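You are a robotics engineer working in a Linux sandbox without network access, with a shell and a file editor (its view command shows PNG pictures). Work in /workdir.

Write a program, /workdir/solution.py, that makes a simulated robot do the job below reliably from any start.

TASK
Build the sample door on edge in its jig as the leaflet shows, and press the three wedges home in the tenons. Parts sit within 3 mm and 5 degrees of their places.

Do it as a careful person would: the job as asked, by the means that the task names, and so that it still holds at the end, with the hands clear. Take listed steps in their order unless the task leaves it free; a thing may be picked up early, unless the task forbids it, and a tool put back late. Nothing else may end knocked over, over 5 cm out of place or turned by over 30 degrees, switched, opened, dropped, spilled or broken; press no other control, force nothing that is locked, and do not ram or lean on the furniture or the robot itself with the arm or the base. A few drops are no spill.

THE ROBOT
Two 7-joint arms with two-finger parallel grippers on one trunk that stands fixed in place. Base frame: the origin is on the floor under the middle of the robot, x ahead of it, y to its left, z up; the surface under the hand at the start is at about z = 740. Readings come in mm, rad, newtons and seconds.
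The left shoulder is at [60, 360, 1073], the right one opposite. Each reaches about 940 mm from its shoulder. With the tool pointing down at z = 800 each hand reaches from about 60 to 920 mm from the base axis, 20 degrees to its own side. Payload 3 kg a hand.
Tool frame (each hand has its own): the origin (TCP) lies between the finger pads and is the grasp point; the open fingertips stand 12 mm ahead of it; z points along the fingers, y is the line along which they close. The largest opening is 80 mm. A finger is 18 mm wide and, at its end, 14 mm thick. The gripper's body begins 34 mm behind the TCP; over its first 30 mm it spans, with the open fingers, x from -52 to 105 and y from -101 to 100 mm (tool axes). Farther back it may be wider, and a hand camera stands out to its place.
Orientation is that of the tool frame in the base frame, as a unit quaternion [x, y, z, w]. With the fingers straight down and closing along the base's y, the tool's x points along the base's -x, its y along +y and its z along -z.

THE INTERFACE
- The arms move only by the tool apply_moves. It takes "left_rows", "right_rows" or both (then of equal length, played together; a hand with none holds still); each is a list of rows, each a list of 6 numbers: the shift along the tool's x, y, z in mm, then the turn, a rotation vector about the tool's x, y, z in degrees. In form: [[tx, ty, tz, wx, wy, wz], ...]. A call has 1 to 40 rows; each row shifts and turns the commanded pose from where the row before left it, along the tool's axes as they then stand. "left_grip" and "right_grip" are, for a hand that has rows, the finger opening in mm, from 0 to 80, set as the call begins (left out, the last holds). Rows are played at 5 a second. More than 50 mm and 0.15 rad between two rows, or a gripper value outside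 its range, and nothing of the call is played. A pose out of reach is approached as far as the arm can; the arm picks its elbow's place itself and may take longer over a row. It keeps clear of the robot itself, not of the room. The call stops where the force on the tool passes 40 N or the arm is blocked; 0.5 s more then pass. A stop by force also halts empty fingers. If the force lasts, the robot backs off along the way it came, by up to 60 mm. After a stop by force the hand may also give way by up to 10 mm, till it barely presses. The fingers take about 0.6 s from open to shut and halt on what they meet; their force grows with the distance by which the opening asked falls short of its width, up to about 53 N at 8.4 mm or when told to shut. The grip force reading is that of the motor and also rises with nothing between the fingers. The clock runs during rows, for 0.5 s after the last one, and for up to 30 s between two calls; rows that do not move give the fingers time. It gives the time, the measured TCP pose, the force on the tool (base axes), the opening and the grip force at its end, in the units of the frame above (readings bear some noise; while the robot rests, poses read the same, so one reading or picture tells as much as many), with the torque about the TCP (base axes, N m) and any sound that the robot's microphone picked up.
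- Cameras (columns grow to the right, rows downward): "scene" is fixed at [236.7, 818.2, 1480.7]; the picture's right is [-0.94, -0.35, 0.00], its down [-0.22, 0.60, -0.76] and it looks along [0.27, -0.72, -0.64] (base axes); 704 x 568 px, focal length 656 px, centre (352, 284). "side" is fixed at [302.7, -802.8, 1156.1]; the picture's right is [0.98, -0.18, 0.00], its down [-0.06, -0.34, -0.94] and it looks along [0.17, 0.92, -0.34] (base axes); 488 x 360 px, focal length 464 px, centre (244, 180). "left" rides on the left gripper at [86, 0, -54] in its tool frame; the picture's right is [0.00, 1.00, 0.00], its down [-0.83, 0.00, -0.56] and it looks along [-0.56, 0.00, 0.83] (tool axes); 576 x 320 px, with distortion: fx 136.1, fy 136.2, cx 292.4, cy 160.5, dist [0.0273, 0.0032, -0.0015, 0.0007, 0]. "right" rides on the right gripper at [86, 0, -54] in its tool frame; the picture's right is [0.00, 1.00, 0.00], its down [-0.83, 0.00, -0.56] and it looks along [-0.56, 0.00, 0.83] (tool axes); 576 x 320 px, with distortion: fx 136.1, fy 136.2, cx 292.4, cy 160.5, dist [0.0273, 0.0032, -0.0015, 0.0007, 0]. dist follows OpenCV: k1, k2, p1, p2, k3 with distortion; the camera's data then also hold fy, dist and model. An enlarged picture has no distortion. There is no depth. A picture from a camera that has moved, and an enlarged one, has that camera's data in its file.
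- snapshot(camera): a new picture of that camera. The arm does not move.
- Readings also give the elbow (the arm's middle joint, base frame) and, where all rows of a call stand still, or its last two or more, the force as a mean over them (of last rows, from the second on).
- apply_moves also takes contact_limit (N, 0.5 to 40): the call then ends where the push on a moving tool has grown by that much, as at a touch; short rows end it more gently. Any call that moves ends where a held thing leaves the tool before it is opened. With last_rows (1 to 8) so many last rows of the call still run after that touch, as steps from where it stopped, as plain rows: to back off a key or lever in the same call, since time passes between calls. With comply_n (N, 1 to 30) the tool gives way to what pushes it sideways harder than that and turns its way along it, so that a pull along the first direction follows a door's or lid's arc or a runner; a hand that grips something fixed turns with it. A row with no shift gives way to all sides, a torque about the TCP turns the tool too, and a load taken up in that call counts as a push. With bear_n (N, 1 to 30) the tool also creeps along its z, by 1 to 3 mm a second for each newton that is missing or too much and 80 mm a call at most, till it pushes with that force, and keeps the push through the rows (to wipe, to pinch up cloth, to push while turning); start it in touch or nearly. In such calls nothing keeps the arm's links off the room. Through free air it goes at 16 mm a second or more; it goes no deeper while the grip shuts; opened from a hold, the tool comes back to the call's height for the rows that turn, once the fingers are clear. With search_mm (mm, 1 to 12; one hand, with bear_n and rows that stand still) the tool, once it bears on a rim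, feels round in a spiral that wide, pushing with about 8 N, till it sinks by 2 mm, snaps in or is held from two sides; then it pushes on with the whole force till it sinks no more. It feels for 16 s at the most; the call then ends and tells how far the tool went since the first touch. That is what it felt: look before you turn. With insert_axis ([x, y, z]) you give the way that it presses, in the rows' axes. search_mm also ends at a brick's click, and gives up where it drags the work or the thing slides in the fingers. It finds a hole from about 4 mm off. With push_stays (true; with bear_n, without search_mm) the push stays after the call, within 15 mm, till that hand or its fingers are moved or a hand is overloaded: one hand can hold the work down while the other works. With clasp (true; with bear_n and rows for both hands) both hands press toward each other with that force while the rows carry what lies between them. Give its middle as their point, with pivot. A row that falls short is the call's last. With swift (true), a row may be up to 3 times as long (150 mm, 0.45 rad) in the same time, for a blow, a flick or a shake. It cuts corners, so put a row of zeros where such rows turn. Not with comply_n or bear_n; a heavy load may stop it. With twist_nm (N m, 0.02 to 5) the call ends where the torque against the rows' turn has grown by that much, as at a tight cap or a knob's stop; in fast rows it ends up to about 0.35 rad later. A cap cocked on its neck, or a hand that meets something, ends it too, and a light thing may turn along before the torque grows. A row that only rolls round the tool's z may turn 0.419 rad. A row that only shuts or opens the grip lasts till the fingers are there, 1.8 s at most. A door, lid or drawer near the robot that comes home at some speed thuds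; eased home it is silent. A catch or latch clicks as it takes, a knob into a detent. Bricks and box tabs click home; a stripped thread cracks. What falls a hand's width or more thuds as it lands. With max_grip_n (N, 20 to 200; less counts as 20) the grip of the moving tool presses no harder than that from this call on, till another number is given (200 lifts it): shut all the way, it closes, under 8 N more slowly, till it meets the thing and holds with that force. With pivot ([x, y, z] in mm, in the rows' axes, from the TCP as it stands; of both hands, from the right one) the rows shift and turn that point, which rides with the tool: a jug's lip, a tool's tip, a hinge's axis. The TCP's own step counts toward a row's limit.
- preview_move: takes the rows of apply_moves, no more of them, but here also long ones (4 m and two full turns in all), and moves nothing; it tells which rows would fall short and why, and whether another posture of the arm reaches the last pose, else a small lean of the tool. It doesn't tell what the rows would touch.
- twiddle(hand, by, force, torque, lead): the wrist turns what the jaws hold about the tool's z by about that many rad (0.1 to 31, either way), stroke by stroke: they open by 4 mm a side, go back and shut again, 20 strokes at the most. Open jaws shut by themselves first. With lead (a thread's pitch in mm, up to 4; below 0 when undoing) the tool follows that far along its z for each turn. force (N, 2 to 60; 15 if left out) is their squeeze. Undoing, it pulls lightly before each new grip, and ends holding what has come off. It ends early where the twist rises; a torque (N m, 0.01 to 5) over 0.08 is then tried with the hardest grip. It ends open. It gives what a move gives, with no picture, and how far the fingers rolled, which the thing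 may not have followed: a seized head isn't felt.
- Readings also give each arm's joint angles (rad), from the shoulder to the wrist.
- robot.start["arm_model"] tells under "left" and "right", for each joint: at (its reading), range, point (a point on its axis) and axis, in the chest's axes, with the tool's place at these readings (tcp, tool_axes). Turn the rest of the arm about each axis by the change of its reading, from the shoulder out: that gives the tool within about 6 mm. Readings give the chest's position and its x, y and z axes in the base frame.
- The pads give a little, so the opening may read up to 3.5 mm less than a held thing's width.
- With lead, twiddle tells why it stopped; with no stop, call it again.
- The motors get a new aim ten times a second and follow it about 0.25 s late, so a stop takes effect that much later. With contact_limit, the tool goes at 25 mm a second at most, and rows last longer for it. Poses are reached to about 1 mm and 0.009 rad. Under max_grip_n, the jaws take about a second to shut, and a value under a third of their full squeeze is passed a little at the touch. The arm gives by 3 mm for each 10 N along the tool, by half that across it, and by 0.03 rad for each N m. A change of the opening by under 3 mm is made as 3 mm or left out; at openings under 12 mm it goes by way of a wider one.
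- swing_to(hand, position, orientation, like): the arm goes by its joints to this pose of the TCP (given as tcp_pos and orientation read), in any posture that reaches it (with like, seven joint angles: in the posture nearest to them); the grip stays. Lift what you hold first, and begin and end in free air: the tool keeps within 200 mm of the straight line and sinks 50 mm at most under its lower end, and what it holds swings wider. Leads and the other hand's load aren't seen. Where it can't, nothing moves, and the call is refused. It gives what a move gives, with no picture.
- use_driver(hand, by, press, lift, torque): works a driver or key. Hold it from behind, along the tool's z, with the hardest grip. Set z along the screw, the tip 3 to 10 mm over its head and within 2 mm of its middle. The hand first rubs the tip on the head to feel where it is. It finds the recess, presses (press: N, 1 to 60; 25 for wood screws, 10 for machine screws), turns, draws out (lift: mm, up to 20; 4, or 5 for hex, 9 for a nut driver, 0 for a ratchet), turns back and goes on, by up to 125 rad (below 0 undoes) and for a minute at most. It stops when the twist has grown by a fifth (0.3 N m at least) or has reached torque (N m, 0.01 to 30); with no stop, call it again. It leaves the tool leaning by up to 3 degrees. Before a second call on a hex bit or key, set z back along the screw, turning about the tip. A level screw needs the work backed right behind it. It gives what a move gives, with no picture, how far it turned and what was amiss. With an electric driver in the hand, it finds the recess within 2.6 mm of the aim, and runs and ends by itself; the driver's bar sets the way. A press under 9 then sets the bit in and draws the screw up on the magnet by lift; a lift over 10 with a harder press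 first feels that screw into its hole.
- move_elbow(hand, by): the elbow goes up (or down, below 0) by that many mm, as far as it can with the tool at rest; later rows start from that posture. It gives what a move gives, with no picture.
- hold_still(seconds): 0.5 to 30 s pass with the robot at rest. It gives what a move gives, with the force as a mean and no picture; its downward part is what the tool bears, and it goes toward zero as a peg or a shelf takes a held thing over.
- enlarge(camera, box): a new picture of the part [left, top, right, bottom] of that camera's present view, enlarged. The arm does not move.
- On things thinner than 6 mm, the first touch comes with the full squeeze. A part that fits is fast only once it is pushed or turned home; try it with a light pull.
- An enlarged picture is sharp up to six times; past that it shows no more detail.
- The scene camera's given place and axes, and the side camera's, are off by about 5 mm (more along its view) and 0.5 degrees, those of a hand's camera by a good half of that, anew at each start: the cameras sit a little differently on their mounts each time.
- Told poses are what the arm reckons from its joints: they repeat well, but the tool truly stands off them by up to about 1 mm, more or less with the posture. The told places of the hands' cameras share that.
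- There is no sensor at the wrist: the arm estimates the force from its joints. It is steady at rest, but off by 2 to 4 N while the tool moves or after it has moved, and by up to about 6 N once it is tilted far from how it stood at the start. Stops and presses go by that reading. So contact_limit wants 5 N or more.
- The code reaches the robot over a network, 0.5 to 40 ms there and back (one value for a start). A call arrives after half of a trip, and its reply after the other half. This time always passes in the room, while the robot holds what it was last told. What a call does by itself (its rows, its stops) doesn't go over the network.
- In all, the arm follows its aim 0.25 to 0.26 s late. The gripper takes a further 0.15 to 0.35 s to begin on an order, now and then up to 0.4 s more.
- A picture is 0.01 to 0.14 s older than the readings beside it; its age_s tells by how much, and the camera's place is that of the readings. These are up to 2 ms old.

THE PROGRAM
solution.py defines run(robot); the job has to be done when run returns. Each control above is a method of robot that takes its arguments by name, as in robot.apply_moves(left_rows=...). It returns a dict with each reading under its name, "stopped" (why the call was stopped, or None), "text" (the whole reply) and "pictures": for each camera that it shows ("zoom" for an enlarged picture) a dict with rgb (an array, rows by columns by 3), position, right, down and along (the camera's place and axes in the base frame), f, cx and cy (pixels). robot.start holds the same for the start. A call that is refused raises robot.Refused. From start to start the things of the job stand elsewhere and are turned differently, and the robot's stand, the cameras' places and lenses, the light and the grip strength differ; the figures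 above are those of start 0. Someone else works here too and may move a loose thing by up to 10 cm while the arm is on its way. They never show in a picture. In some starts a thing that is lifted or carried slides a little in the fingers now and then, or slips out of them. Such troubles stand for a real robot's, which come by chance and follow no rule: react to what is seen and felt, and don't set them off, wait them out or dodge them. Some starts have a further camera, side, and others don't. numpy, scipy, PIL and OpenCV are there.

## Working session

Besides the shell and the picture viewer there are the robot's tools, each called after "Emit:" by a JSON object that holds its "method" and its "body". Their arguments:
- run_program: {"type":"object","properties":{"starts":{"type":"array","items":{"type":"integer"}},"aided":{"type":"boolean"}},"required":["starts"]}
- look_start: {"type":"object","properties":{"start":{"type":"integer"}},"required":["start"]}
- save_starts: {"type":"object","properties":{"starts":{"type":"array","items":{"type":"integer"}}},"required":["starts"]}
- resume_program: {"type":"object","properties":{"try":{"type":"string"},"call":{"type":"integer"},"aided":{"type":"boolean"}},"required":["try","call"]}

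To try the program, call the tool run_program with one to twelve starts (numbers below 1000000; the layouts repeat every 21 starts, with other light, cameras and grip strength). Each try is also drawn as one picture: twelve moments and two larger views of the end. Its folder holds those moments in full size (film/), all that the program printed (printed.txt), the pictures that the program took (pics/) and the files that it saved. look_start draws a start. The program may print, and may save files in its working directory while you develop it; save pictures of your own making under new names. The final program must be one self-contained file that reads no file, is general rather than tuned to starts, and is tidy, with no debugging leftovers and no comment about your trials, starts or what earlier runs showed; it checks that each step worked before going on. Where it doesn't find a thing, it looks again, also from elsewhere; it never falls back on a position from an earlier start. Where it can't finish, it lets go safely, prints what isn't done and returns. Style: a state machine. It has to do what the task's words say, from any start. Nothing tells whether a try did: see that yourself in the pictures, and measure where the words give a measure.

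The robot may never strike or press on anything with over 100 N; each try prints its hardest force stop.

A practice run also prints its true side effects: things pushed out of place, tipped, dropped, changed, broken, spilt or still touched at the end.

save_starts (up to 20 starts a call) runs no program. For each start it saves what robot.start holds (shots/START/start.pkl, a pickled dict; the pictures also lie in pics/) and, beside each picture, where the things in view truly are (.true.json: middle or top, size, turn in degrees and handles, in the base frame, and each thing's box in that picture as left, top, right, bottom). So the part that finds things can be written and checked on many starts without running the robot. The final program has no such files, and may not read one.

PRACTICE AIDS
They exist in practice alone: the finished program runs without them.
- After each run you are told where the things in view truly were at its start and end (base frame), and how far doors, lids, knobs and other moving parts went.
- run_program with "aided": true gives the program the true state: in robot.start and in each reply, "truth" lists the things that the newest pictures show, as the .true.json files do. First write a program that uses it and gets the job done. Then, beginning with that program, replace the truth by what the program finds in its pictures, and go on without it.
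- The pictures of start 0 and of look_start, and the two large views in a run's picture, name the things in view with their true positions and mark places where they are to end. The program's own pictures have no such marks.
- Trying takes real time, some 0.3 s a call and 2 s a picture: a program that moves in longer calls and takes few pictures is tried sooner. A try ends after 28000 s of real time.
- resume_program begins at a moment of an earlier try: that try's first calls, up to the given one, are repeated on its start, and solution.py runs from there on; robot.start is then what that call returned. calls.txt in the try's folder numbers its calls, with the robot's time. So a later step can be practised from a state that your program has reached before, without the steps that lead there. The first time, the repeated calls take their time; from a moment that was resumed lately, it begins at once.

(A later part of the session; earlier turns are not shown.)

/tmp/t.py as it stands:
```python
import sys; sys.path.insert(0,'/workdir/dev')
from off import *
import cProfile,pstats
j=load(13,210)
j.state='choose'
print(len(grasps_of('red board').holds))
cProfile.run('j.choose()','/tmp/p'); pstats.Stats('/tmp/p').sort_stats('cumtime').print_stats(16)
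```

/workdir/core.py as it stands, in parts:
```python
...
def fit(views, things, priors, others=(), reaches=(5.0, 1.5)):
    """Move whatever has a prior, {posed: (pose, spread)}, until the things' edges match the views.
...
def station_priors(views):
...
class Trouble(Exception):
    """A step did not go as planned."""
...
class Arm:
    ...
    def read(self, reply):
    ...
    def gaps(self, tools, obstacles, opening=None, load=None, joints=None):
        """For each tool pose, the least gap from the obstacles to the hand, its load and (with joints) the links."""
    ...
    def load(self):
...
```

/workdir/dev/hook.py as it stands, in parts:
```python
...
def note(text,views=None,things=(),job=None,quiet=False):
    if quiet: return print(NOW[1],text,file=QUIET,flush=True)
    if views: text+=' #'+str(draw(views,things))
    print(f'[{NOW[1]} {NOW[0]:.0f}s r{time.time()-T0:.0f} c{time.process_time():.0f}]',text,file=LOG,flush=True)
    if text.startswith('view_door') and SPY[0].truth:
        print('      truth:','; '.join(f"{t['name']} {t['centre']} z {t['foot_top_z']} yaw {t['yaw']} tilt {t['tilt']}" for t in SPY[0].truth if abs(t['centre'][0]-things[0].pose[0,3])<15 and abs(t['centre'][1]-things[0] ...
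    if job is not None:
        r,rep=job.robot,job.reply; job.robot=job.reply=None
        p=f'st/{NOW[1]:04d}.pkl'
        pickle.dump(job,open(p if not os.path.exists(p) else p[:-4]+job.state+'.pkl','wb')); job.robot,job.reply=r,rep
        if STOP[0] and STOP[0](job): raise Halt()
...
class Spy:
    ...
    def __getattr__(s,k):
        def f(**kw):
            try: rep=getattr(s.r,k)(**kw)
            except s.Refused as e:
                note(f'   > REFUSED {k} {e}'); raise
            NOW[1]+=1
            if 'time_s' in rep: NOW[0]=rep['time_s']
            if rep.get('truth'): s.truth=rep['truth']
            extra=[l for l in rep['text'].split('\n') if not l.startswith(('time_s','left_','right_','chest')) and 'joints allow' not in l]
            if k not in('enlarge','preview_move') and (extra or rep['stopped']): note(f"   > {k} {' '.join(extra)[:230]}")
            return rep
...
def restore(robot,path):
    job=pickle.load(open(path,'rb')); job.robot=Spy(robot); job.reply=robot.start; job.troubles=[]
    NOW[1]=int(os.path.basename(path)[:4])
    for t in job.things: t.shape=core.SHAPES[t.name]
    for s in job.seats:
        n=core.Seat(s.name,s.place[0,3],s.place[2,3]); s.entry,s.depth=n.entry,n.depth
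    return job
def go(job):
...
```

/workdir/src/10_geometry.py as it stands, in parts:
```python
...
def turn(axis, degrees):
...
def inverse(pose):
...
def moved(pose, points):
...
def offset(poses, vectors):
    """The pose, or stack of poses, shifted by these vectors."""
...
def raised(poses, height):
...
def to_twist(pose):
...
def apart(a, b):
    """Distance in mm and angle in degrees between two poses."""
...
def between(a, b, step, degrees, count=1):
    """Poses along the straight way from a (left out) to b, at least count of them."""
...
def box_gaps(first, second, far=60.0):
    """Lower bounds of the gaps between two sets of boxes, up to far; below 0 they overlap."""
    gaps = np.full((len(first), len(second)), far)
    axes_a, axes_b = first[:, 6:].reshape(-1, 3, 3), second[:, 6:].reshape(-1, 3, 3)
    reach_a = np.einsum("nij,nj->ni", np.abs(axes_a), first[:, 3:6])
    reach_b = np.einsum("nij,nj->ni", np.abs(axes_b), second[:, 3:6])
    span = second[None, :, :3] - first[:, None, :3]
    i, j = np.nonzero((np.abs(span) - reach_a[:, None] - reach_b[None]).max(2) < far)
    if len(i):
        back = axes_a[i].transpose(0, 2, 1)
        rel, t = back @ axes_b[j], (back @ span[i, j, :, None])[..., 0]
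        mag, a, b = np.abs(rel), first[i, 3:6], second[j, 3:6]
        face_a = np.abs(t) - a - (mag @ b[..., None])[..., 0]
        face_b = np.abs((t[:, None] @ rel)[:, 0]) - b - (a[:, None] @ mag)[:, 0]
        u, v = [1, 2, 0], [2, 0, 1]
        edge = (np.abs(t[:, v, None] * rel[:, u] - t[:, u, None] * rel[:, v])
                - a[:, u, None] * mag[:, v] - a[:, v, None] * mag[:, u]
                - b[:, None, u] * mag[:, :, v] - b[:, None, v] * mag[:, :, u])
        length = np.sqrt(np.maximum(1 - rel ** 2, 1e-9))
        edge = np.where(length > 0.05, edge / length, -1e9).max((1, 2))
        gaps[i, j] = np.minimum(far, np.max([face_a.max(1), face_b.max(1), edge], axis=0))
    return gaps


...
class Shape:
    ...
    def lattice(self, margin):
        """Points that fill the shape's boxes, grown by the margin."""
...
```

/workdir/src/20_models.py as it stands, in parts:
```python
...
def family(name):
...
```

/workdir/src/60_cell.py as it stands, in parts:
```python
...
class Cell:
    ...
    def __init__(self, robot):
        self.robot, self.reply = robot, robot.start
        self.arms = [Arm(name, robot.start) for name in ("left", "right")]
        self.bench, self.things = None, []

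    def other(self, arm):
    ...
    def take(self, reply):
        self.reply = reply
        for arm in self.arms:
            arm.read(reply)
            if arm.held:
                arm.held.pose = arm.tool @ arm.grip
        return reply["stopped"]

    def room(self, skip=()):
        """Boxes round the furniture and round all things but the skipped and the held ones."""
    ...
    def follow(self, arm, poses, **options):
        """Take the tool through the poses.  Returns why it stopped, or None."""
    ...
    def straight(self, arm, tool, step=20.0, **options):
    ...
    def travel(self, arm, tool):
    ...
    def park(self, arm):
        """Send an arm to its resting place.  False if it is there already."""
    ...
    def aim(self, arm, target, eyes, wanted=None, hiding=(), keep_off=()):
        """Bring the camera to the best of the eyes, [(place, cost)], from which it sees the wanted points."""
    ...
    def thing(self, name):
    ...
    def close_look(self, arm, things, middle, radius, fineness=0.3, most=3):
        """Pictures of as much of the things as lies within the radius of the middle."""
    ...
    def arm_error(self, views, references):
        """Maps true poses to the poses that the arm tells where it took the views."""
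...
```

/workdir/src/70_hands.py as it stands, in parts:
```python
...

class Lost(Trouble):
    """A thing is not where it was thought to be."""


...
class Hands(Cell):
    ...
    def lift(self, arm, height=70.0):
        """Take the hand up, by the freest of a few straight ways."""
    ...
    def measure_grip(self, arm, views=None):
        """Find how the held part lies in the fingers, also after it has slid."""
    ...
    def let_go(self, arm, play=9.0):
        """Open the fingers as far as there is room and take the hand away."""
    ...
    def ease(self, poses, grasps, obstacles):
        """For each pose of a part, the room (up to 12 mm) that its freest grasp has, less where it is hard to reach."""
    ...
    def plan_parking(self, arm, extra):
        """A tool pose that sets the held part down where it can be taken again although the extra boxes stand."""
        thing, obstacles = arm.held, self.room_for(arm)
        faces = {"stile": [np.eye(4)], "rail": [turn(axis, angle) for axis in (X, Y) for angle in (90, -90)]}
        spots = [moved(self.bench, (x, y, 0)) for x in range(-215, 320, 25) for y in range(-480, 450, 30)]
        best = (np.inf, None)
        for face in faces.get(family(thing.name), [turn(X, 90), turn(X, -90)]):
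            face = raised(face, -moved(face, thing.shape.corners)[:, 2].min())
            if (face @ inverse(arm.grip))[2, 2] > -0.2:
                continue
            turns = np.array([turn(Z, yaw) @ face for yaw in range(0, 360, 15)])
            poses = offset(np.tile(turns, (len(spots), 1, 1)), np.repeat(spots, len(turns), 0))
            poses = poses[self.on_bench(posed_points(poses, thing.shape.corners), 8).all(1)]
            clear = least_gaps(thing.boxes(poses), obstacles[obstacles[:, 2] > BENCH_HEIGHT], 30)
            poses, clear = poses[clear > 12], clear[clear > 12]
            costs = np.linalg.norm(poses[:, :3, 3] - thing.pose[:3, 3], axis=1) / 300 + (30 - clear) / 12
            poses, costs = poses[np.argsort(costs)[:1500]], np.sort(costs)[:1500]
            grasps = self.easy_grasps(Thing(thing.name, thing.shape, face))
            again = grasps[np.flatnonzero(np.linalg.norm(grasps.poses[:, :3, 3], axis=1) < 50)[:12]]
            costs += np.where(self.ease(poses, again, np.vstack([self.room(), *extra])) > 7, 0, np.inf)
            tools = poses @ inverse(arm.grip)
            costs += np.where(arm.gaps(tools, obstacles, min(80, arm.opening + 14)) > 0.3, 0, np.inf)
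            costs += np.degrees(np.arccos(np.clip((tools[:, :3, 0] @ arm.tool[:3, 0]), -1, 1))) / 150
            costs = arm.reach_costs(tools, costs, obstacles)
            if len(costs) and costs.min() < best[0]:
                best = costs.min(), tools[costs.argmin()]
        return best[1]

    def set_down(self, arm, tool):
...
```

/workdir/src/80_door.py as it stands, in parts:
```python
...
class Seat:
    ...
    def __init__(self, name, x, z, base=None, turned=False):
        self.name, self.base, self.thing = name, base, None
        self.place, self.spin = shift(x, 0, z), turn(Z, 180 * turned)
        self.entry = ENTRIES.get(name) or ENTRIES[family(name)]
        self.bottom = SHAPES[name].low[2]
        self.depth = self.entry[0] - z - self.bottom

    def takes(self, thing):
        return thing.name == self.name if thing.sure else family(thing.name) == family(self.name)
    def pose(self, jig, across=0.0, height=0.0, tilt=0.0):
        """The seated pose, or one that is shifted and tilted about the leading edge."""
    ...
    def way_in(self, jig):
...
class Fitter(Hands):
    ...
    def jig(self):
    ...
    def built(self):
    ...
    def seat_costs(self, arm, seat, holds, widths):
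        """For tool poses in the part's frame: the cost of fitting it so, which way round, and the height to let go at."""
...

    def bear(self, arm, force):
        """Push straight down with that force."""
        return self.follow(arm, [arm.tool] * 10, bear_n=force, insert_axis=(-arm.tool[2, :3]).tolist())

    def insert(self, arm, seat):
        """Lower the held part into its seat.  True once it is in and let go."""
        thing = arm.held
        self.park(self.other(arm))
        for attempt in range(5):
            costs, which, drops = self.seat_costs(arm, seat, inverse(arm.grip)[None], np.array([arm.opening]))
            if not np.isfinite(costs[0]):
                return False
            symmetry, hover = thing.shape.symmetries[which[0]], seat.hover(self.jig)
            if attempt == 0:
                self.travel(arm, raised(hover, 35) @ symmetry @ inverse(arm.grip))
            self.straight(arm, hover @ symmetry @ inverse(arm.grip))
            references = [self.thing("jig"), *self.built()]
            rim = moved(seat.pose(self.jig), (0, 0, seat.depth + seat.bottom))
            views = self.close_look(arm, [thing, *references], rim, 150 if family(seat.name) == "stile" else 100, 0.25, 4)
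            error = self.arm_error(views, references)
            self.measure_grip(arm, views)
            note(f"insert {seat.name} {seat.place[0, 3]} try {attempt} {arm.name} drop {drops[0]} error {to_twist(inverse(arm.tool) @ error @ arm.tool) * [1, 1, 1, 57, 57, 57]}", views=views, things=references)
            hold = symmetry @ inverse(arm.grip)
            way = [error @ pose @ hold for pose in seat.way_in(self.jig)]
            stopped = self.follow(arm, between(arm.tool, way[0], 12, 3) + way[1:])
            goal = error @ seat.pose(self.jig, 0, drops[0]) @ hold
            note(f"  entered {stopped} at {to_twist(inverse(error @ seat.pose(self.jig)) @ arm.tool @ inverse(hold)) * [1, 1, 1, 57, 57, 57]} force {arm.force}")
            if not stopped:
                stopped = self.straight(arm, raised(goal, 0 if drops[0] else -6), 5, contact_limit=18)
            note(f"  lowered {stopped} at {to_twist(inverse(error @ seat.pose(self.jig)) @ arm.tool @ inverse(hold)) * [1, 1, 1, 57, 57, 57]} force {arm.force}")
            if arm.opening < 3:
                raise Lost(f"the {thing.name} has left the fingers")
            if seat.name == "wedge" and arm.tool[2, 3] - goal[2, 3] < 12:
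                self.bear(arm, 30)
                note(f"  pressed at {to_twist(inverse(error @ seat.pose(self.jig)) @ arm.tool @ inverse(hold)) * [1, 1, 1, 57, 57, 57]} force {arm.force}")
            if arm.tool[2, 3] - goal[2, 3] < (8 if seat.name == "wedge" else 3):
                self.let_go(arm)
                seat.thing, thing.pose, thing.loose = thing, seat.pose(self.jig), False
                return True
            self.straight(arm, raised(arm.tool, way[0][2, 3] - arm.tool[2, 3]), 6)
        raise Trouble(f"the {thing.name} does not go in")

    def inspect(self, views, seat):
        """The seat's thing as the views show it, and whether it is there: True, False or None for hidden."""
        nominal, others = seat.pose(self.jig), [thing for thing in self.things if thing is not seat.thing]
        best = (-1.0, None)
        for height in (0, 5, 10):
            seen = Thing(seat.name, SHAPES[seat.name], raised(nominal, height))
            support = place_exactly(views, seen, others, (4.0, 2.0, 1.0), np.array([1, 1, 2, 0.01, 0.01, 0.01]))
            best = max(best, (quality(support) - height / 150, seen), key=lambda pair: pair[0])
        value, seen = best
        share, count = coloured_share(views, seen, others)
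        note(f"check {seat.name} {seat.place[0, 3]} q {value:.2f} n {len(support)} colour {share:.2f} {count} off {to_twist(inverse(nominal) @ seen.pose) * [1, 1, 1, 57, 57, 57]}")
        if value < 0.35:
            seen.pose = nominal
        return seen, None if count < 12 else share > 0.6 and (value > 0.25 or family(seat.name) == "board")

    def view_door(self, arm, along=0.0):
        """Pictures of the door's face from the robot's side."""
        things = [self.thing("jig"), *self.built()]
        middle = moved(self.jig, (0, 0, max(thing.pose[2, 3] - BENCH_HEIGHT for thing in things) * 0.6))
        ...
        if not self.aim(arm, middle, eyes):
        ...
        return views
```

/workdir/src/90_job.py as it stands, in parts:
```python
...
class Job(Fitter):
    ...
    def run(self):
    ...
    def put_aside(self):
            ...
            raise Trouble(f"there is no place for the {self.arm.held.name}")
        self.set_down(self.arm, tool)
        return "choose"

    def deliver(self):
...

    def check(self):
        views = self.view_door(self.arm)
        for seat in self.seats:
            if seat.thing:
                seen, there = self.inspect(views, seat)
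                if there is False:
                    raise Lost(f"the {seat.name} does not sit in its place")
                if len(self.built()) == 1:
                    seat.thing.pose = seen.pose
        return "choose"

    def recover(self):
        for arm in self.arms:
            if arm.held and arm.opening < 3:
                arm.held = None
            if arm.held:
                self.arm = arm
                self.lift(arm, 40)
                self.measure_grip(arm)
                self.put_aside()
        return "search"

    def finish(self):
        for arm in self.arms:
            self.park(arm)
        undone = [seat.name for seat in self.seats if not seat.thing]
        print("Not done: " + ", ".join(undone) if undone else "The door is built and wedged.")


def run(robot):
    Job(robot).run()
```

```bash
cd /workdir && python - <<'E'
s=open('src/10_geometry.py').read()
s=s.replace('''    span = second[None, :, :3] - first[:, None, :3]
    i, j = np.nonzero((np.abs(span) - reach_a[:, None] - reach_b[None]).max(2) < far)
    if len(i):
        back = axes_a[i].transpose(0, 2, 1)
        rel, t = back @ axes_b[j], (back @ span[i, j, :, None])[..., 0]
''','''    near = True
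    for k in range(3):
        near = near & (np.abs(second[:, k] - first[:, k, None]) < reach_a[:, k, None] + (reach_b[:, k] + far))
    i, j = np.nonzero(near)
    if len(i):
        back = axes_a[i].transpose(0, 2, 1)
        rel, t = back @ axes_b[j], (back @ (second[j, :3] - first[i, :3])[..., None])[..., 0]
''')
s=s.replace('''        edge = np.where(length > 0.05, edge / length, -1e9).max((1, 2))
        gaps[i, j] = np.minimum(far, np.max([face_a.max(1), face_b.max(1), edge], axis=0))
''','''        edge = np.where(length > 0.05, edge / length, -1e9).reshape(-1, 9)
        gaps[i, j] = np.minimum(far, functools.reduce(np.maximum, [*face_a.T, *face_b.T, *edge.T]))
''')
open('src/10_geometry.py','w').write(s)

s=open('src/60_cell.py').read()
s=s.replace('''        self.robot, self.reply = robot, robot.start
''','''        self.robot, self.sounds = robot, ""
''')
s=s.replace('''        self.reply = reply
        for arm''','''        self.sounds += str(reply.get("heard", ""))
        for arm''')
open('src/60_cell.py','w').write(s)

s=open('src/80_door.py').read()
a=s.index("    def bear(self"); b=s.index("    def inspect(self")
s=s[:a]+'''    def bear(self, arm, force):
        """Push straight down with that force."""
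        return self.follow(arm, [arm.tool] * 10, bear_n=force, insert_axis=(-arm.tool[2, :3]).tolist())

    def line_up(self, arm, seat):
        """Look at the held part and the door together.  Returns the arm's error there."""
        references = [self.thing("jig"), *self.built()]
        rim = moved(seat.pose(self.jig), (0, 0, seat.depth + seat.bottom))
        views = self.close_look(arm, [arm.held, *references], rim, 150 if family(seat.name) == "stile" else 100, 0.25, 4)
        error = self.arm_error(views, references)
        self.measure_grip(arm, views)
        note(f"line_up {seat.name} {seat.place[0, 3]} {arm.name} error {to_twist(inverse(arm.tool) @ error @ arm.tool) * [1, 1, 1, 57, 57, 57]}", views=views, things=references)
        return error

    def sink(self, arm, seat, goal, drop):
        """Lower the part that has entered its seat.  True once it is deep enough; a wedge has to snap home."""
        self.straight(arm, raised(goal, 0 if drop else -6), 5, contact_limit=18)
        note(f"  lowered drop {drop} at {to_twist(inverse(goal) @ arm.tool) * [1, 1, 1, 57, 57, 57]} force {arm.force}")
        if arm.opening < 3:
            raise Lost(f"the {seat.name} has left the fingers")
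        if seat.name != "wedge":
            return arm.tool[2, 3] - goal[2, 3] < 3
        if arm.tool[2, 3] - goal[2, 3] < 10 and "snap" not in self.sounds:
            self.bear(arm, 30)
            if "snap" not in self.sounds:
                self.straight(arm, raised(arm.tool, -11), 1.5)
            note(f"  pressed at {to_twist(inverse(goal) @ arm.tool) * [1, 1, 1, 57, 57, 57]} force {arm.force}")
        return "snap" in self.sounds

    def insert(self, arm, seat):
        """Bring the held part into its seat and let it go.  False if the hold does not allow that."""
        thing, self.sounds = arm.held, ""
        self.park(self.other(arm))
        for attempt, along in enumerate((0.0, 0.0, 1.0, -1.0, 2.0, -2.0)):
            costs, which, drops = self.seat_costs(arm, seat, inverse(arm.grip)[None], np.array([arm.opening]))
            if not np.isfinite(costs[0]):
                return False
            symmetry, hover = thing.shape.symmetries[which[0]], seat.hover(self.jig)
            if attempt == 0:
                self.travel(arm, raised(hover, 35) @ symmetry @ inverse(arm.grip))
            self.straight(arm, hover @ symmetry @ inverse(arm.grip))
            before = arm.grip
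            error = offset(self.line_up(arm, seat), self.jig[:3, 0] * along * seat.play)
            if max(apart(before, arm.grip)) > 4:
                continue
            hold = symmetry @ inverse(arm.grip)
            way = [error @ pose @ hold for pose in seat.way_in(self.jig)]
            stopped = self.follow(arm, between(arm.tool, way[0], 12, 3) + way[1:])
            note(f"  entered {attempt} {stopped} at {to_twist(inverse(way[-1] @ inverse(hold) @ inverse(symmetry)) @ arm.tool @ inverse(hold) @ inverse(symmetry)) * [1, 1, 1, 57, 57, 57]} force {arm.force}")
            if not stopped and self.sink(arm, seat, error @ seat.pose(self.jig, 0, drops[0]) @ hold, drops[0]):
                self.let_go(arm)
                seat.thing, thing.pose, thing.loose = thing, seat.pose(self.jig), False
                return True
            if self.straight(arm, raised(arm.tool, way[0][2, 3] - arm.tool[2, 3]), 6):
                raise Trouble(f"the {thing.name} is stuck")
        raise Trouble(f"the {thing.name} does not go in")

'''+s[b:]
s=s.replace('''        self.depth = self.entry[0] - z - self.bottom
''','''        self.depth = self.entry[0] - z - self.bottom
        self.play = 0.7 if name == "hinge stile" else 1.3      # step along the door between attempts
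''')
a=s.index("    def view_door(self")
s=s[:a]+'''    def view_door(self, arm, seats):
        """Pictures of the door's face from the robot's side that show the things in these seats."""
        things = [self.thing("jig"), *self.built()]
        wanted = np.vstack([moved(seat.pose(self.jig), seat.thing.shape.lattice(0)) for seat in seats])
        middle = (wanted.mean(0) + np.mean([thing.pose[:3, 3] for thing in things], axis=0)) / 2
        eyes = [(middle + self.jig[:3, :3] @ (x * arm.side, y, z), abs(x) / 40 + abs(y - z - 10) / 70)
                for x in (0, 50, 110) for y, z in ((240, 160), (210, 200), (170, 240), (120, 280))]
        if not self.aim(arm, middle, eyes, wanted):
            return []
        views = self.close_look(arm, things, middle, 230, 0.45, 4)
        fit(views, things[:2], station_priors(views), self.things, (3.0, 1.2))
        note("view_door", views=views, things=things)
        return views
'''
s=s.replace("None if count < 12 else","None if count < 5 else")
open('src/80_door.py','w').write(s)

s=open('src/90_job.py').read()
a=s.index("    def check(self"); b=s.index("def run(robot)")
s=s[:a]+'''    def check(self):
        """Look whether the newest part sits in its place, and the others still do."""
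        for arm in (self.arm, self.other(self.arm)):
            if self.verify(arm, [self.task]):
                break
        return "choose"

    def verify(self, arm, seats):
        """Raises Lost for a part that is out of its place.  True if these seats were all seen."""
        views, hidden = self.view_door(arm, seats), []
        for seat in self.seats:
            if seat.thing:
                seen, there = self.inspect(views, seat)
                if there is False:
                    raise Lost(f"the {seat.name} does not sit in its place")
                if there is None:
                    hidden.append(seat)
                elif len(self.built()) == 1:
                    seat.thing.pose = seen.pose
        return not set(hidden) & set(seats)

    def recover(self):
        """Carry on with a part that is still in a hand; else take stock again."""
        for arm in self.arms:
            if arm.held and arm.opening < 3:
                arm.held = None
        holder = next((arm for arm in self.arms if arm.held), None)
        if holder is None:
            return "search"
        self.arm, self.passes = holder, self.passes + 2
        if holder.gaps(holder.tool, self.room(), None, holder.load())[0] < 15:
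            self.lift(holder, 50)
        if self.passes < 8:
            self.measure_grip(holder)
        return "deliver" if self.open and self.passes < 5 else "put_aside"

    def finish(self):
        for arm in self.arms:
            self.park(arm)
        undone = [seat.name for seat in self.seats if not seat.thing]
        print("Not done: " + ", ".join(undone) if undone else "The door is built and wedged.")


'''+s[b:]
s=s.replace('''        self.set_down(self.arm, tool)
        return "choose"
''','''        thing = self.arm.held
        self.set_down(self.arm, tool)
        return "choose" if self.passes == 0 and np.abs(thing.pose[2, :3]).max() > 0.995 else "search"
''')
open('src/90_job.py','w').write(s)

s=open('src/70_hands.py').read()
s=s.replace('''        faces = {"stile": [np.eye(4)], "rail": [turn(axis, angle) for axis in (X, Y) for angle in (90, -90)]}
''','')
s=s.replace('''        for face in faces.get(family(thing.name), [turn(X, 90), turn(X, -90)]):
            face = raised''','''        for face, penalty in RESTS[family(thing.name)]:
            if penalty >= best[0]:
                break
            face = raised''')
s=s.replace("costs = np.linalg.norm(poses[:, :3, 3] - thing.pose[:3, 3], axis=1) / 300 + (30 - clear) / 12","costs = penalty + np.linalg.norm(poses[:, :3, 3] - thing.pose[:3, 3], axis=1) / 300 + (30 - clear) / 12")
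s=s.replace('''            costs += np.where(self.ease(poses, again, np.vstack([self.room(), *extra])) > 7, 0, np.inf)
''','''            if len(again.poses) and len(poses):
                costs += np.where(self.ease(poses, again, np.vstack([self.room(), *extra])) > 7, 0, 15)
''')
s=s.replace('''

class Lost(''','''
# How a part may be set down: on a face if the hold allows it, else with an end first or on edge.
FLAT = [(turn(axis, angle), 0) for axis in (X, Y) for angle in (90, -90)]
ASLANT = [(turn(axis, angle), 20 + abs(abs(angle) - 90) / 5) for slant in (15, 30, 50) for axis in (X, Y)
          for angle in (90 + slant, 90 - slant, slant - 90, -slant - 90)]
ON_EDGE = [(np.eye(4), 20), (turn(X, 180), 20)]
RESTS = {"stile": [(np.eye(4), 0), (turn(X, 90), 3), (turn(X, -90), 3), (turn(X, 180), 6)],
         "rail": FLAT + ASLANT, "board": FLAT[:2] + ON_EDGE + ASLANT, "wedge": FLAT + ON_EDGE + ASLANT}


class Lost(''',1)
open('src/70_hands.py','w').write(s)

s=open('dev/hook.py').read()
s=s.replace("r,rep=job.robot,job.reply; job.robot=job.reply=None","r=job.robot; job.robot=None").replace("job.robot,job.reply=r,rep","job.robot=r").replace("job.reply=robot.start; ","job.sounds=''; ")
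s=s.replace("s.entry,s.depth=n.entry,n.depth","s.entry,s.depth,s.play=n.entry,n.depth,n.play")
s=s.replace("""if k not in('enlarge','preview_move') and (extra or rep['stopped']): note(f"   > {k} {' '.join(extra)[:230]}")""","""if k not in('enlarge','preview_move') and (extra or rep['stopped']): note(f"   > {k} {' '.join(extra)[:200]} |{rep.get('heard')}")""")
open('dev/hook.py','w').write(s)
E
dev/mk.sh "len(j.troubles)>3"; OMP_NUM_THREADS=1 python /tmp/t.py | cut -c1-150 | head -12
```

```text
1472
step red board hindering []
Fri Jan  1 04:44:56 2027    /tmp/p

         1444522 function calls (1420842 primitive calls) in 4.430 seconds

   Ordered by: cumulative time
   List reduced from 229 to 16 due to restriction <16>

   ncalls  tottime  percall  cumtime  percall filename:lineno(function)
        1    0.000    0.000    4.430    4.430 {built-in method builtins.exec}
        1    0.000    0.000    4.429    4.429 <string>:1(<module>)
```

Emit:
{"method": "run_program", "body": {"starts": [0,5,13], "aided": true}}

```text
start 0: the program ran to its end; ended at 1123 s after 825 calls; force stops 18, the hardest at 45 N; side effects: none; picture: runs/018_start0/film.png
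truly, at the start (base frame, mm): hinge stile middle [429.0, -32.0, 758.0], turned -94.0 degrees; lock stile middle [348.0, 51.0, 758.0], turned -81.0 degrees; end rail middle [729.0, 436.0, 751.0], turned 28.0 degrees; lock rail middle [409.0, 184.0, 751.0], turned 59.0 degrees; end rail middle [654.0, 45.0, 751.0], turned 16.0 degrees; red door board middle [401.0, -280.0, 767.0], turned -90.0 degrees; red door board middle [533.0, -280.0, 767.0], turned -90.0 degrees; white door board middle [489.0, -280.0, 767.0], turned -90.0 degrees; white door board middle [621.0, -280.0, 767.0], turned -90.0 degrees; red door board middle [445.0, -280.0, 767.0], turned -90.0 degrees; red door board middle [577.0, -280.0, 767.0], turned -90.0 degrees; tenon wedge middle [468.0, 425.0, 763.0], turned -90.0 degrees; tenon wedge middle [516.0, 425.0, 763.0], turned -90.0 degrees; tenon wedge middle [564.0, 425.0, 763.0], turned -90.0 degrees; mitred side middle [521.0, -533.0, 751.0], turned 0.0 degrees; leaflet middle [795.0, 9.0, 873.0], turned -91.0 degrees
truly, at the end (base frame, mm): hinge stile middle [556.0, 20.0, 766.0], turned -90.0 degrees; lock stile middle [557.0, 19.0, 922.0], turned -90.0 degrees; end rail middle [557.0, -113.0, 853.0], turned 90.0 degrees; lock rail middle [457.0, 9.0, 762.0], turned 0.0 degrees; end rail middle [557.0, 151.0, 853.0], turned -90.0 degrees; red door board middle [557.0, -46.0, 887.0], turned -90.0 degrees; red door board middle [556.0, 84.0, 800.0], turned -90.0 degrees; white door board middle [557.0, 85.0, 843.0], turned -89.0 degrees; white door board middle [557.0, -47.0, 843.0], turned -91.0 degrees; red door board middle [557.0, 85.0, 887.0], turned -90.0 degrees; red door board middle [556.0, -45.0, 800.0], turned -90.0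 degrees; tenon wedge middle [441.0, 31.0, 744.0], turned 125.0 degrees; tenon wedge middle [416.0, -159.0, 759.0], turned -45.0 degrees; tenon wedge middle [557.0, 151.0, 943.0], turned -90.0 degrees; mitred side middle [521.0, -533.0, 751.0], turned 0.0 degrees; mitred side middle [521.0, -597.0, 751.0], turned -180.0 degrees
Trouble in state fit_in: the wedge does not go in
Trouble in state fit_in: the wedge does not go in
Trouble in state fit_in: the wedge does not go in
Trouble in state choose: no wedge is found

start 5: the program ran to its end; ended at 480 s after 361 calls; force stops 0; side effects: none; picture: runs/018_start5/film.png
truly, at the start (base frame, mm): hinge stile middle [594.0, -140.0, 758.0], turned -92.0 degrees; lock stile middle [534.0, -63.0, 758.0], turned -93.0 degrees; end rail middle [731.0, -68.0, 755.0], turned 161.0 degrees; lock rail middle [714.0, 201.0, 775.0], turned 174.0 degrees; end rail middle [750.0, -164.0, 751.0], turned 166.0 degrees; red door board middle [501.0, -430.0, 767.0], turned -90.0 degrees; red door board middle [633.0, -430.0, 767.0], turned -90.0 degrees; white door board middle [589.0, -430.0, 767.0], turned -90.0 degrees; white door board middle [721.0, -430.0, 767.0], turned -90.0 degrees; red door board middle [545.0, -430.0, 767.0], turned -90.0 degrees; red door board middle [677.0, -430.0, 767.0], turned -90.0 degrees; tenon wedge middle [568.0, 275.0, 763.0], turned -90.0 degrees; tenon wedge middle [616.0, 275.0, 763.0], turned -90.0 degrees; tenon wedge middle [664.0, 275.0, 763.0], turned -90.0 degrees
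truly, at the end (base frame, mm): hinge stile middle [656.0, -130.0, 766.0], turned 90.0 degrees; lock stile middle [490.0, -160.0, 758.0], turned -90.0 degrees; end rail middle [656.0, -262.0, 853.0], turned 90.0 degrees; lock rail middle [656.0, -131.0, 853.0], turned -90.0 degrees; end rail middle [725.0, -246.0, 751.0], turned 175.0 degrees; red door board middle [501.0, -430.0, 767.0], turned -90.0 degrees; red door board middle [633.0, -430.0, 767.0], turned -90.0 degrees; white door board middle [589.0, -430.0, 767.0], turned -90.0 degrees; white door board middle [721.0, -430.0, 767.0], turned -90.0 degrees; red door board middle [545.0, -430.0, 767.0], turned -90.0 degrees; red door board middle [677.0, -430.0, 767.0], turned -90.0 degrees; tenon wedge middle [568.0, 275.0, 763.0], turned -90.0 degrees; tenon wedge middle [616.0, 275.0, 763.0], turned -90.0 degrees; tenon wedge middle [664.0, 275.0, 763.0], turned -90.0 degrees; mitred side middle [621.0, -683.0, 751.0], turned 0.0 degrees
Trouble in state fetch: the right hand was stopped as it rose: stopped in row 3 (right hand): the held thing left the tool; the commanded pose is now the measured one
Trouble in state choose: the end rail cannot be grasped
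Trouble in state choose: the end rail cannot be grasped
Trouble in state choose: the end rail cannot be grasped

start 13: the program ran to its end; ended at 681 s after 464 calls; force stops 0; side effects: lock stile is still touched; picture: runs/018_start13/film.png
truly, at the start (base frame, mm): hinge stile middle [568.0, -123.0, 758.0], turned -86.0 degrees; lock stile middle [443.0, -230.0, 758.0], turned -95.0 degrees; end rail middle [475.0, 33.0, 751.0], turned -151.0 degrees; lock rail middle [653.0, -230.0, 773.0], turned 177.0 degrees; end rail middle [653.0, 82.0, 751.0], turned -90.0 degrees; red door board middle [501.0, -430.0, 767.0], turned -90.0 degrees; red door board middle [633.0, -430.0, 767.0], turned -90.0 degrees; white door board middle [589.0, -430.0, 767.0], turned -90.0 degrees; white door board middle [721.0, -430.0, 767.0], turned -90.0 degrees; red door board middle [545.0, -430.0, 767.0], turned -90.0 degrees; red door board middle [677.0, -430.0, 767.0], turned -90.0 degrees; tenon wedge middle [568.0, 275.0, 763.0], turned -90.0 degrees; tenon wedge middle [616.0, 275.0, 763.0], turned -90.0 degrees; tenon wedge middle [664.0, 275.0, 763.0], turned -90.0 degrees; leaflet middle [877.0, -54.0, 873.0], turned -95.0 degrees
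truly, at the end (base frame, mm): hinge stile middle [656.0, -130.0, 766.0], turned -90.0 degrees; lock stile middle [443.0, -230.0, 829.0], turned -95.0 degrees; end rail middle [656.0, -262.0, 853.0], turned 90.0 degrees; lock rail middle [656.0, -129.0, 853.0], turned -90.0 degrees; end rail middle [656.0, 3.0, 854.0], turned -89.0 degrees; red door board middle [657.0, -62.0, 887.0], turned -90.0 degrees; red door board middle [656.0, -63.0, 800.0], turned 90.0 degrees; white door board middle [656.0, -63.0, 843.0], turned 90.0 degrees; white door board middle [656.0, -195.0, 843.0], turned 90.0 degrees; red door board middle [656.0, -195.0, 887.0], turned -90.0 degrees; red door board middle [656.0, -196.0, 800.0], turned 90.0 degrees; tenon wedge middle [568.0, 275.0, 763.0], turned -90.0 degrees; tenon wedge middle [616.0, 275.0, 763.0], turned -90.0 degrees; tenon wedge middle [664.0, 275.0, 763.0], turned -90.0 degrees
Trouble in state fetch: the end rail is not where it was
Trouble in state fetch: the lock stile cannot be made out in the fingers
Trouble in state recover: the lock stile cannot be made out in the fingers
Trouble in state recover: the lock stile cannot be made out in the fingers
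```

```bash
cd /workdir; cat > dev/lg.sh <<'E'
#!/bin/bash
# dev/lg.sh RUN START [from call] [to call] : short log
d=$(ls -d /workdir/runs/$(printf %03d $1)_start$2); 
grep -v "\] check\|==\|truth\|view_door\|meet cost\|slot \|step \|deliver " $d/log.txt | sed 's/ [0-9]*s r[0-9]* c[0-9]*\]/]/; s/  */ /g; s/\[ /[/g; s/ \]/]/g; s/ after (0, 0, 0)//; s/; the commanded pose.*//; s/#ov\//#/' | awk -v a=${3:-0} -v b=${4:-99999} '{n=substr($1,2)+0; if(n>=a&&n<=b)print}' | cut -c1-220
E
for s in 0 5 13; do tail -1 runs/018_start$s/log.txt; done; dev/lg.sh 18 0 | grep -v "grip\|line_up\|entered\|confirm" | head -120
```

```text
[825 1123s r1669 c149] halt
[361 480s r564 c87] halt
[464 676s r836 c114] halt
[12] bench 0.75 [555. 20. 740.] leaflet 0.95 [700. 8. 740.]
[46] found hinge stile 0.82 [428.17 -31.7 758.23] [-0. -0. 1.]
[46] found lock stile 0.80 [346.81 51. 758.28] [0. 0. 1.]
[46] found lock rail 0.78 [407.89 184.65 751.49] [-0. -1. 0.]
[46] found end rail 0.69 [728.5 436.63 751.13] [-0. 1. -0.]
[46] found end rail 0.76 [653.16 44.99 751.37] [0. 1. 0.]
[46] missing []
[46] drag end rail by [19.57 169.83 0.] 27 deg ease -9.0 -> 6.0 left cost 0.0
[52] > apply_moves stopped in row 6 (left hand): the force on the tool changed by as much as was asked
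[55] fetch hinge stile at [428.17 -31.7 758.23] right cost 0.0 grasp [-0. 0. 3.5] z [0. -0. -1.] width 22.0 opening 48.0
[77] > apply_moves stopped in row 4 (right hand): the force on the tool changed by as much as was asked
[77] lowered drop 0.0 at [-0.08 -0.45 0.15 -0.09 -0.02 -0.25] force [-1.3 -3.7 2.7]
[83] fetch end rail at [728.5 436.63 751.13] left cost 0.9 grasp [0. 7. -10.] z [-0.01 0. -1.] width 36.0 opening 62.0
[101] groove side 1 q 0.79 n 29 dark [0.77 0.84 0.87] #009
[104] groove side -1 q 0.62 n 28 dark [0.02 0.07 0.08] #010
[110] pass_on q 0.78 moved [1.3 0.1] #011
[125] lowered drop 0.0 at [0.1 -0.94 -1.01 -0.04 -0.21 -0.05] force [-0.7 -3. 10.8]
[132] fetch lock rail at [407.89 184.65 751.49] left cost 0.9 grasp [0. -7. -80.] z [-0. -0. -1.] width 22.0 opening 48.0
[149] groove side 1 q 0.84 n 36 dark [0.74 0.77 0.82] #018
[152] groove side -1 q 0.84 n 36 dark [0.55 0.59 0.62] #019
[158] pass_on q 0.79 moved [2.2 0.4] #020
[173] lowered drop 0.0 at [-0.4 -0.88 -0.37 -0.09 -0.04 -0.26] force [-1.5 -4. 13.1]
[180] fetch end rail at [672.73 214.81 751.37] left cost 1.6 grasp [0. 10.14 -82.72] z [-0.05 -0.26 -0.97] width 22.0 opening 48.0
[196] groove side 1 q 0.78 n 36 dark [0.53 0.6 0.61] #027
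[199] groove side -1 q 0.49 n 36 dark [-0.03 0.02 0.07] #028
[204] pass_on q 0.78 moved [1.9 0.6] #029
[220] lowered drop 0.0 at [-0.32 -0.52 -0.22 0.27 0.18 0.29] force [-1.8 -4.2 11.7]
[227] fetch red board at [576.31 -280.56 767.18] right cost 0.2 grasp [-16. 0. 20.] z [0. -0. -1.] width 9.0 opening 35.0
[245] lowered drop 54.0 at [-0.58 0.5 -0.35 -0.16 0.25 -0.19] force [-0.7 -2.8 2.3]
[252] fetch red board at [532.03 -280.28 767.16] right cost 0.2 grasp [-16. 0. 20.] z [-0. -0. -1.] width 9.0 opening 35.0
[272] lowered drop 54.0 at [-0.5 -0.51 0.52 0.19 0.15 0.1] force [-0.2 -0.6 0.8]
[279] fetch white board at [620.23 -280.52 767.22] right cost 0.0 grasp [-16. 0. 16.5] z [-0. -0. -1.] width 9.0 opening 35.0
[297] lowered drop 18.0 at [-1.15 -0.69 -0.76 0.18 -0.08 -0.17] force [-1.4 0.6 1.7]
[304] fetch white board at [487.79 -280.42 767.46] right cost 0.2 grasp [-24. 0. 20.] z [-0.01 0. -1.] width 9.0 opening 35.0
[322] lowered drop 12.0 at [-0.18 -1.02 -1.14 -0.29 -0.11 -0.34] force [-1.5 -0.2 -0.5]
[329] fetch red board at [443.86 -280.48 767.17] left cost 0.2 grasp [0. 0. 20.] z [-0. 0. -1.] width 9.0 opening 35.0
[350] lowered drop 0.0 at [-0.54 0.72 -0.17 -0.32 0.3 -0.51] force [-2.4 -0.6 11.1]
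[358] fetch red board at [399.62 -280.51 767.18] left cost 0.0 grasp [0. 0. 16.5] z [-0.01 0. -1.] width 9.0 opening 35.0
[377] lowered drop 0.0 at [0.03 0.57 -0.78 -0.29 -0.07 -0.25] force [-0.7 -1.4 14.6]
[384] fetch lock stile at [346.81 51. 758.28] right cost 0.0 grasp [-0. 0. 3.5] z [-0. -0. -1.] width 22.0 opening 48.0
[407] lowered drop 0.0 at [-0.58 -0.98 -0.31 -0.14 0.02 0.02] force [-0.4 -0.4 9.4]
[414] fetch wedge at [515.1 425.82 762.53] left cost 0.4 grasp [0. 0. 15.] z [-0. 0. -1.] width 8.6 opening 34.6
[431] > apply_moves stopped in row 4 (left hand): the force on the tool changed by as much as was asked
[431] lowered drop 0.0 at [2.32 0.69 -9.7 0.16 0.08 -0.11] force [-1.5 -1.9 0.8]
[433] > apply_moves stops so far: 1, the hardest at 42 N stopped in row 6 (left hand): the force on the tool passed its limit at 42 N (the readings are from after the stop)
[433] pressed at [-1.9 4.1 -7.96 -0.81 0.26 -0.14] force [-0.2 -2.5 4.9]
[434] > apply_moves stops so far: 1, the hardest at 42 N |None
[435] > apply_moves stops so far: 1, the hardest at 42 N |None
[438] > apply_moves stops so far: 1, the hardest at 42 N |None
[441] > apply_moves stops so far: 1, the hardest at 42 N |None
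[442] > apply_moves stops so far: 1, the hardest at 42 N |None
[443] > apply_moves stops so far: 1, the hardest at 42 N |None
[444] > apply_moves stops so far: 1, the hardest at 42 N |None
[445] pass_on q 0.49 moved [2.3 0.2] #077
[446] > apply_moves stops so far: 1, the hardest at 42 N |None
[447] > apply_moves stops so far: 1, the hardest at 42 N |None
[448] > apply_moves stops so far: 1, the hardest at 42 N |None
[449] > apply_moves stops so far: 1, the hardest at 42 N |None
[450] > apply_moves stops so far: 1, the hardest at 42 N |None
[451] > apply_moves stops so far: 1, the hardest at 42 N |None
[452] > apply_moves stops so far: 1, the hardest at 42 N |None
[454] > apply_moves stops so far: 1, the hardest at 42 N |None
[455] > apply_moves stops so far: 1, the hardest at 42 N |None
[456] > apply_moves stops so far: 1, the hardest at 42 N |None
[457] > apply_moves stops so far: 1, the hardest at 42 N |None
[458] > apply_moves stops so far: 1, the hardest at 42 N |None
[459] pass_on q 0.30 moved [0.6 0.3] #079
[461] > apply_moves stops so far: 1, the hardest at 42 N |None
[462] > apply_moves stops so far: 1, the hardest at 42 N |None
[463] > apply_moves stops so far: 1, the hardest at 42 N |None
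[464] pass_on q 0.33 moved [0.8 0.2] #081
[466] > apply_moves stops so far: 1, the hardest at 42 N |None
[467] > apply_moves stops so far: 1, the hardest at 42 N |None
[468] > apply_moves stops so far: 1, the hardest at 42 N |None
[469] pass_on q 0.36 moved [1.1 0.2] #083
[470] > apply_moves stops so far: 1, the hardest at 42 N |None
[471] > apply_moves stops so far: 1, the hardest at 42 N |None
[472] > apply_moves stops so far: 1, the hardest at 42 N |None
[473] > apply_moves stops so far: 1, the hardest at 42 N |None
[474] > apply_moves stops so far: 1, the hardest at 42 N |None
[475] > apply_moves stops so far: 1, the hardest at 42 N |None
[477] > apply_moves stops so far: 1, the hardest at 42 N |None
[478] > apply_moves stops so far: 1, the hardest at 42 N |None
[479] > apply_moves stops so far: 1, the hardest at 42 N stopped in row 4 (left hand): the force on the tool changed by as much as was asked
[480] > apply_moves stops so far: 1, the hardest at 42 N |None
[481] > apply_moves stops so far: 1, the hardest at 42 N |None
[482] > apply_moves stops so far: 1, the hardest at 42 N |None
[487] > apply_moves stops so far: 1, the hardest at 42 N |None
[492] > apply_moves stops so far: 1, the hardest at 42 N |None
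[497] > apply_moves stops so far: 1, the hardest at 42 N |None
[498] > apply_moves stops so far: 1, the hardest at 42 N |None
[503] > apply_moves stops so far: 1, the hardest at 42 N |None
[504] > apply_moves stops so far: 1, the hardest at 42 N |None
[509] > apply_moves stops so far: 1, the hardest at 42 N |None
[513] found wedge 0.34 [435.78 -504.35 777.33] [-0.19 0.98 -0.]
[513] missing ['wedge']
[514] > apply_moves stops so far: 1, the hardest at 42 N |None
[515] > apply_moves stops so far: 1, the hardest at 42 N |None
[516] > apply_moves stops so far: 1, the hardest at 42 N |None
[521] > apply_moves stops so far: 1, the hardest at 42 N |None
[526] > apply_moves stops so far: 1, the hardest at 42 N |None
[527] > apply_moves stops so far: 1, the hardest at 42 N |None
[532] > apply_moves stops so far: 1, the hardest at 42 N |None
[533] > apply_moves stops so far: 1, the hardest at 42 N |None
[534] > apply_moves stops so far: 1, the hardest at 42 N |None
[535] > apply_moves stops so far: 1, the hardest at 42 N |None
[540] > apply_moves stops so far: 1, the hardest at 42 N |None
[545] > apply_moves stops so far: 1, the hardest at 42 N |None
[549] found wedge 0.33 [561.47 -501. 807.4] [0.12 -0.93 0.35]
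[549] missing ['wedge']
[549] fetch wedge at [562.95 425.62 762.85] left cost 0.4 grasp [0. 0. 15.] z [0.01 0. -1.] width 8.6 opening 34.6
[550] > apply_moves stops so far: 1, the hardest at 42 N |None
[551] > apply_moves stops so far: 1, the hardest at 42 N |None
[552] > apply_moves stops so far: 1, the hardest at 42 N |None
[553] > apply_moves stops so far: 1, the hardest at 42 N |None
[555] > apply_moves stops so far: 1, the hardest at 42 N |None
[556] > apply_moves stops so far: 1, the hardest at 42 N |None
[557] > apply_moves stops so far: 1, the hardest at 42 N |None
[558] > apply_moves stops so far: 1, the hardest at 42 N |None
[559] > apply_moves stops so far: 1, the hardest at 42 N |None
```

```bash
cd /workdir && sed -i 's/grep -v "\\] check/grep -v "N |None$\\|\\] check/' dev/lg.sh && sed -i "s/s\/#ov\\\\\/\/#\/'/s\/#ov\\\\\/\/#\/; s\/stops so far: [0-9]*, the hardest at [0-9]* N\/\/'/" dev/lg.sh; cat dev/lg.sh | tail -1; dev/lg.sh 18 0 414 500; grep -n heard runs/018_start0/log.txt | cut -c1-200 | head -20
```

```text
grep -v "N |None$\|\] check\|==\|truth\|view_door\|meet cost\|slot \|step \|deliver " $d/log.txt | sed 's/ [0-9]*s r[0-9]* c[0-9]*\]/]/; s/  */ /g; s/\[ /[/g; s/ \]/]/g; s/ after (0, 0, 0)//; s/; the commanded pose.*//; s/#ov\//#/; s/stops so far: [0-9]*, the hardest at [0-9]* N//' | awk -v a=${3:-0} -v b=${4:-99999} '{n=substr($1,2)+0; if(n>=a&&n<=b)print}' | cut -c1-220
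[414] fetch wedge at [515.1 425.82 762.53] left cost 0.4 grasp [0. 0. 15.] z [-0. 0. -1.] width 8.6 opening 34.6
[419] confirm wedge q 0.56 moved [1.9 0.5] #069
[425] grip wedge q 0.44 after (16, 8, 30) opening 7.8 change [1.01 -0.58 7.69 -0.09 -13.81 -0.1] #070
[429] grip wedge q 0.42 after (16, 8, 30) opening 7.8 change [0.14 0.28 0.1 -0.06 0. 0.] #071
[429] line_up wedge 132.0 left error [-0.07 1.62 -0.15 0.29 0. 0.15] #072
[430] entered 0 None at [-0.04 0.19 0.47 0.05 -0.01 0.13] force [-1.9 -2.7 -0.2]
[431] > apply_moves stopped in row 4 (left hand): the force on the tool changed by as much as was asked
[431] lowered drop 0.0 at [2.32 0.69 -9.7 0.16 0.08 -0.11] force [-1.5 -1.9 0.8]
[433] > apply_moves  stopped in row 6 (left hand): the force on the tool passed its limit at 42 N (the readings are from after the stop)
[433] pressed at [-1.9 4.1 -7.96 -0.81 0.26 -0.14] force [-0.2 -2.5 4.9]
[437] grip wedge q 0.41 after (16, 8, 30) opening 7.8 change [-0.56 -0.26 -3.03 0.24 10.02 -0.01] #073
[437] line_up wedge 132.0 left error [0.32 1.46 -0.31 0.25 -0.03 0.13] #074
[440] grip wedge q 0.45 after (16, 8, 30) opening 7.8 change [-15.26 0.13 -0.5 -0.04 31.82 0.02] #075
[440] line_up wedge 132.0 left error [0.49 1.36 -0.57 0.28 -0.06 0.16] #076
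[445] pass_on q 0.49 moved [2.3 0.2] #077
[453] grip wedge q 0.46 opening 7.5 change [1.08 -0.99 -0.07 -0.35 -3.43 0.4] #078
[459] pass_on q 0.30 moved [0.6 0.3] #079
[460] grip wedge q 0.47 opening 7.5 change [-0.04 0.14 0.09 -0.07 -0.02 0.19] #080
[464] pass_on q 0.33 moved [0.8 0.2] #081
[465] grip wedge q 0.50 opening 7.5 change [-0.31 -0. 1.98 -0.04 -3.38 0.18] #082
[469] pass_on q 0.36 moved [1.1 0.2] #083
[476] grip wedge q 0.42 after (16, 8, 30) opening 7.8 change [2.58 -0.63 0.84 -0.27 -9.36 -0.02] #084
[479] > apply_moves  stopped in row 4 (left hand): the force on the tool changed by as much as was asked
466:[570 807s r1020 c118]    > apply_moves heard: snap stops so far: 1, the hardest at 42 N |snap
```

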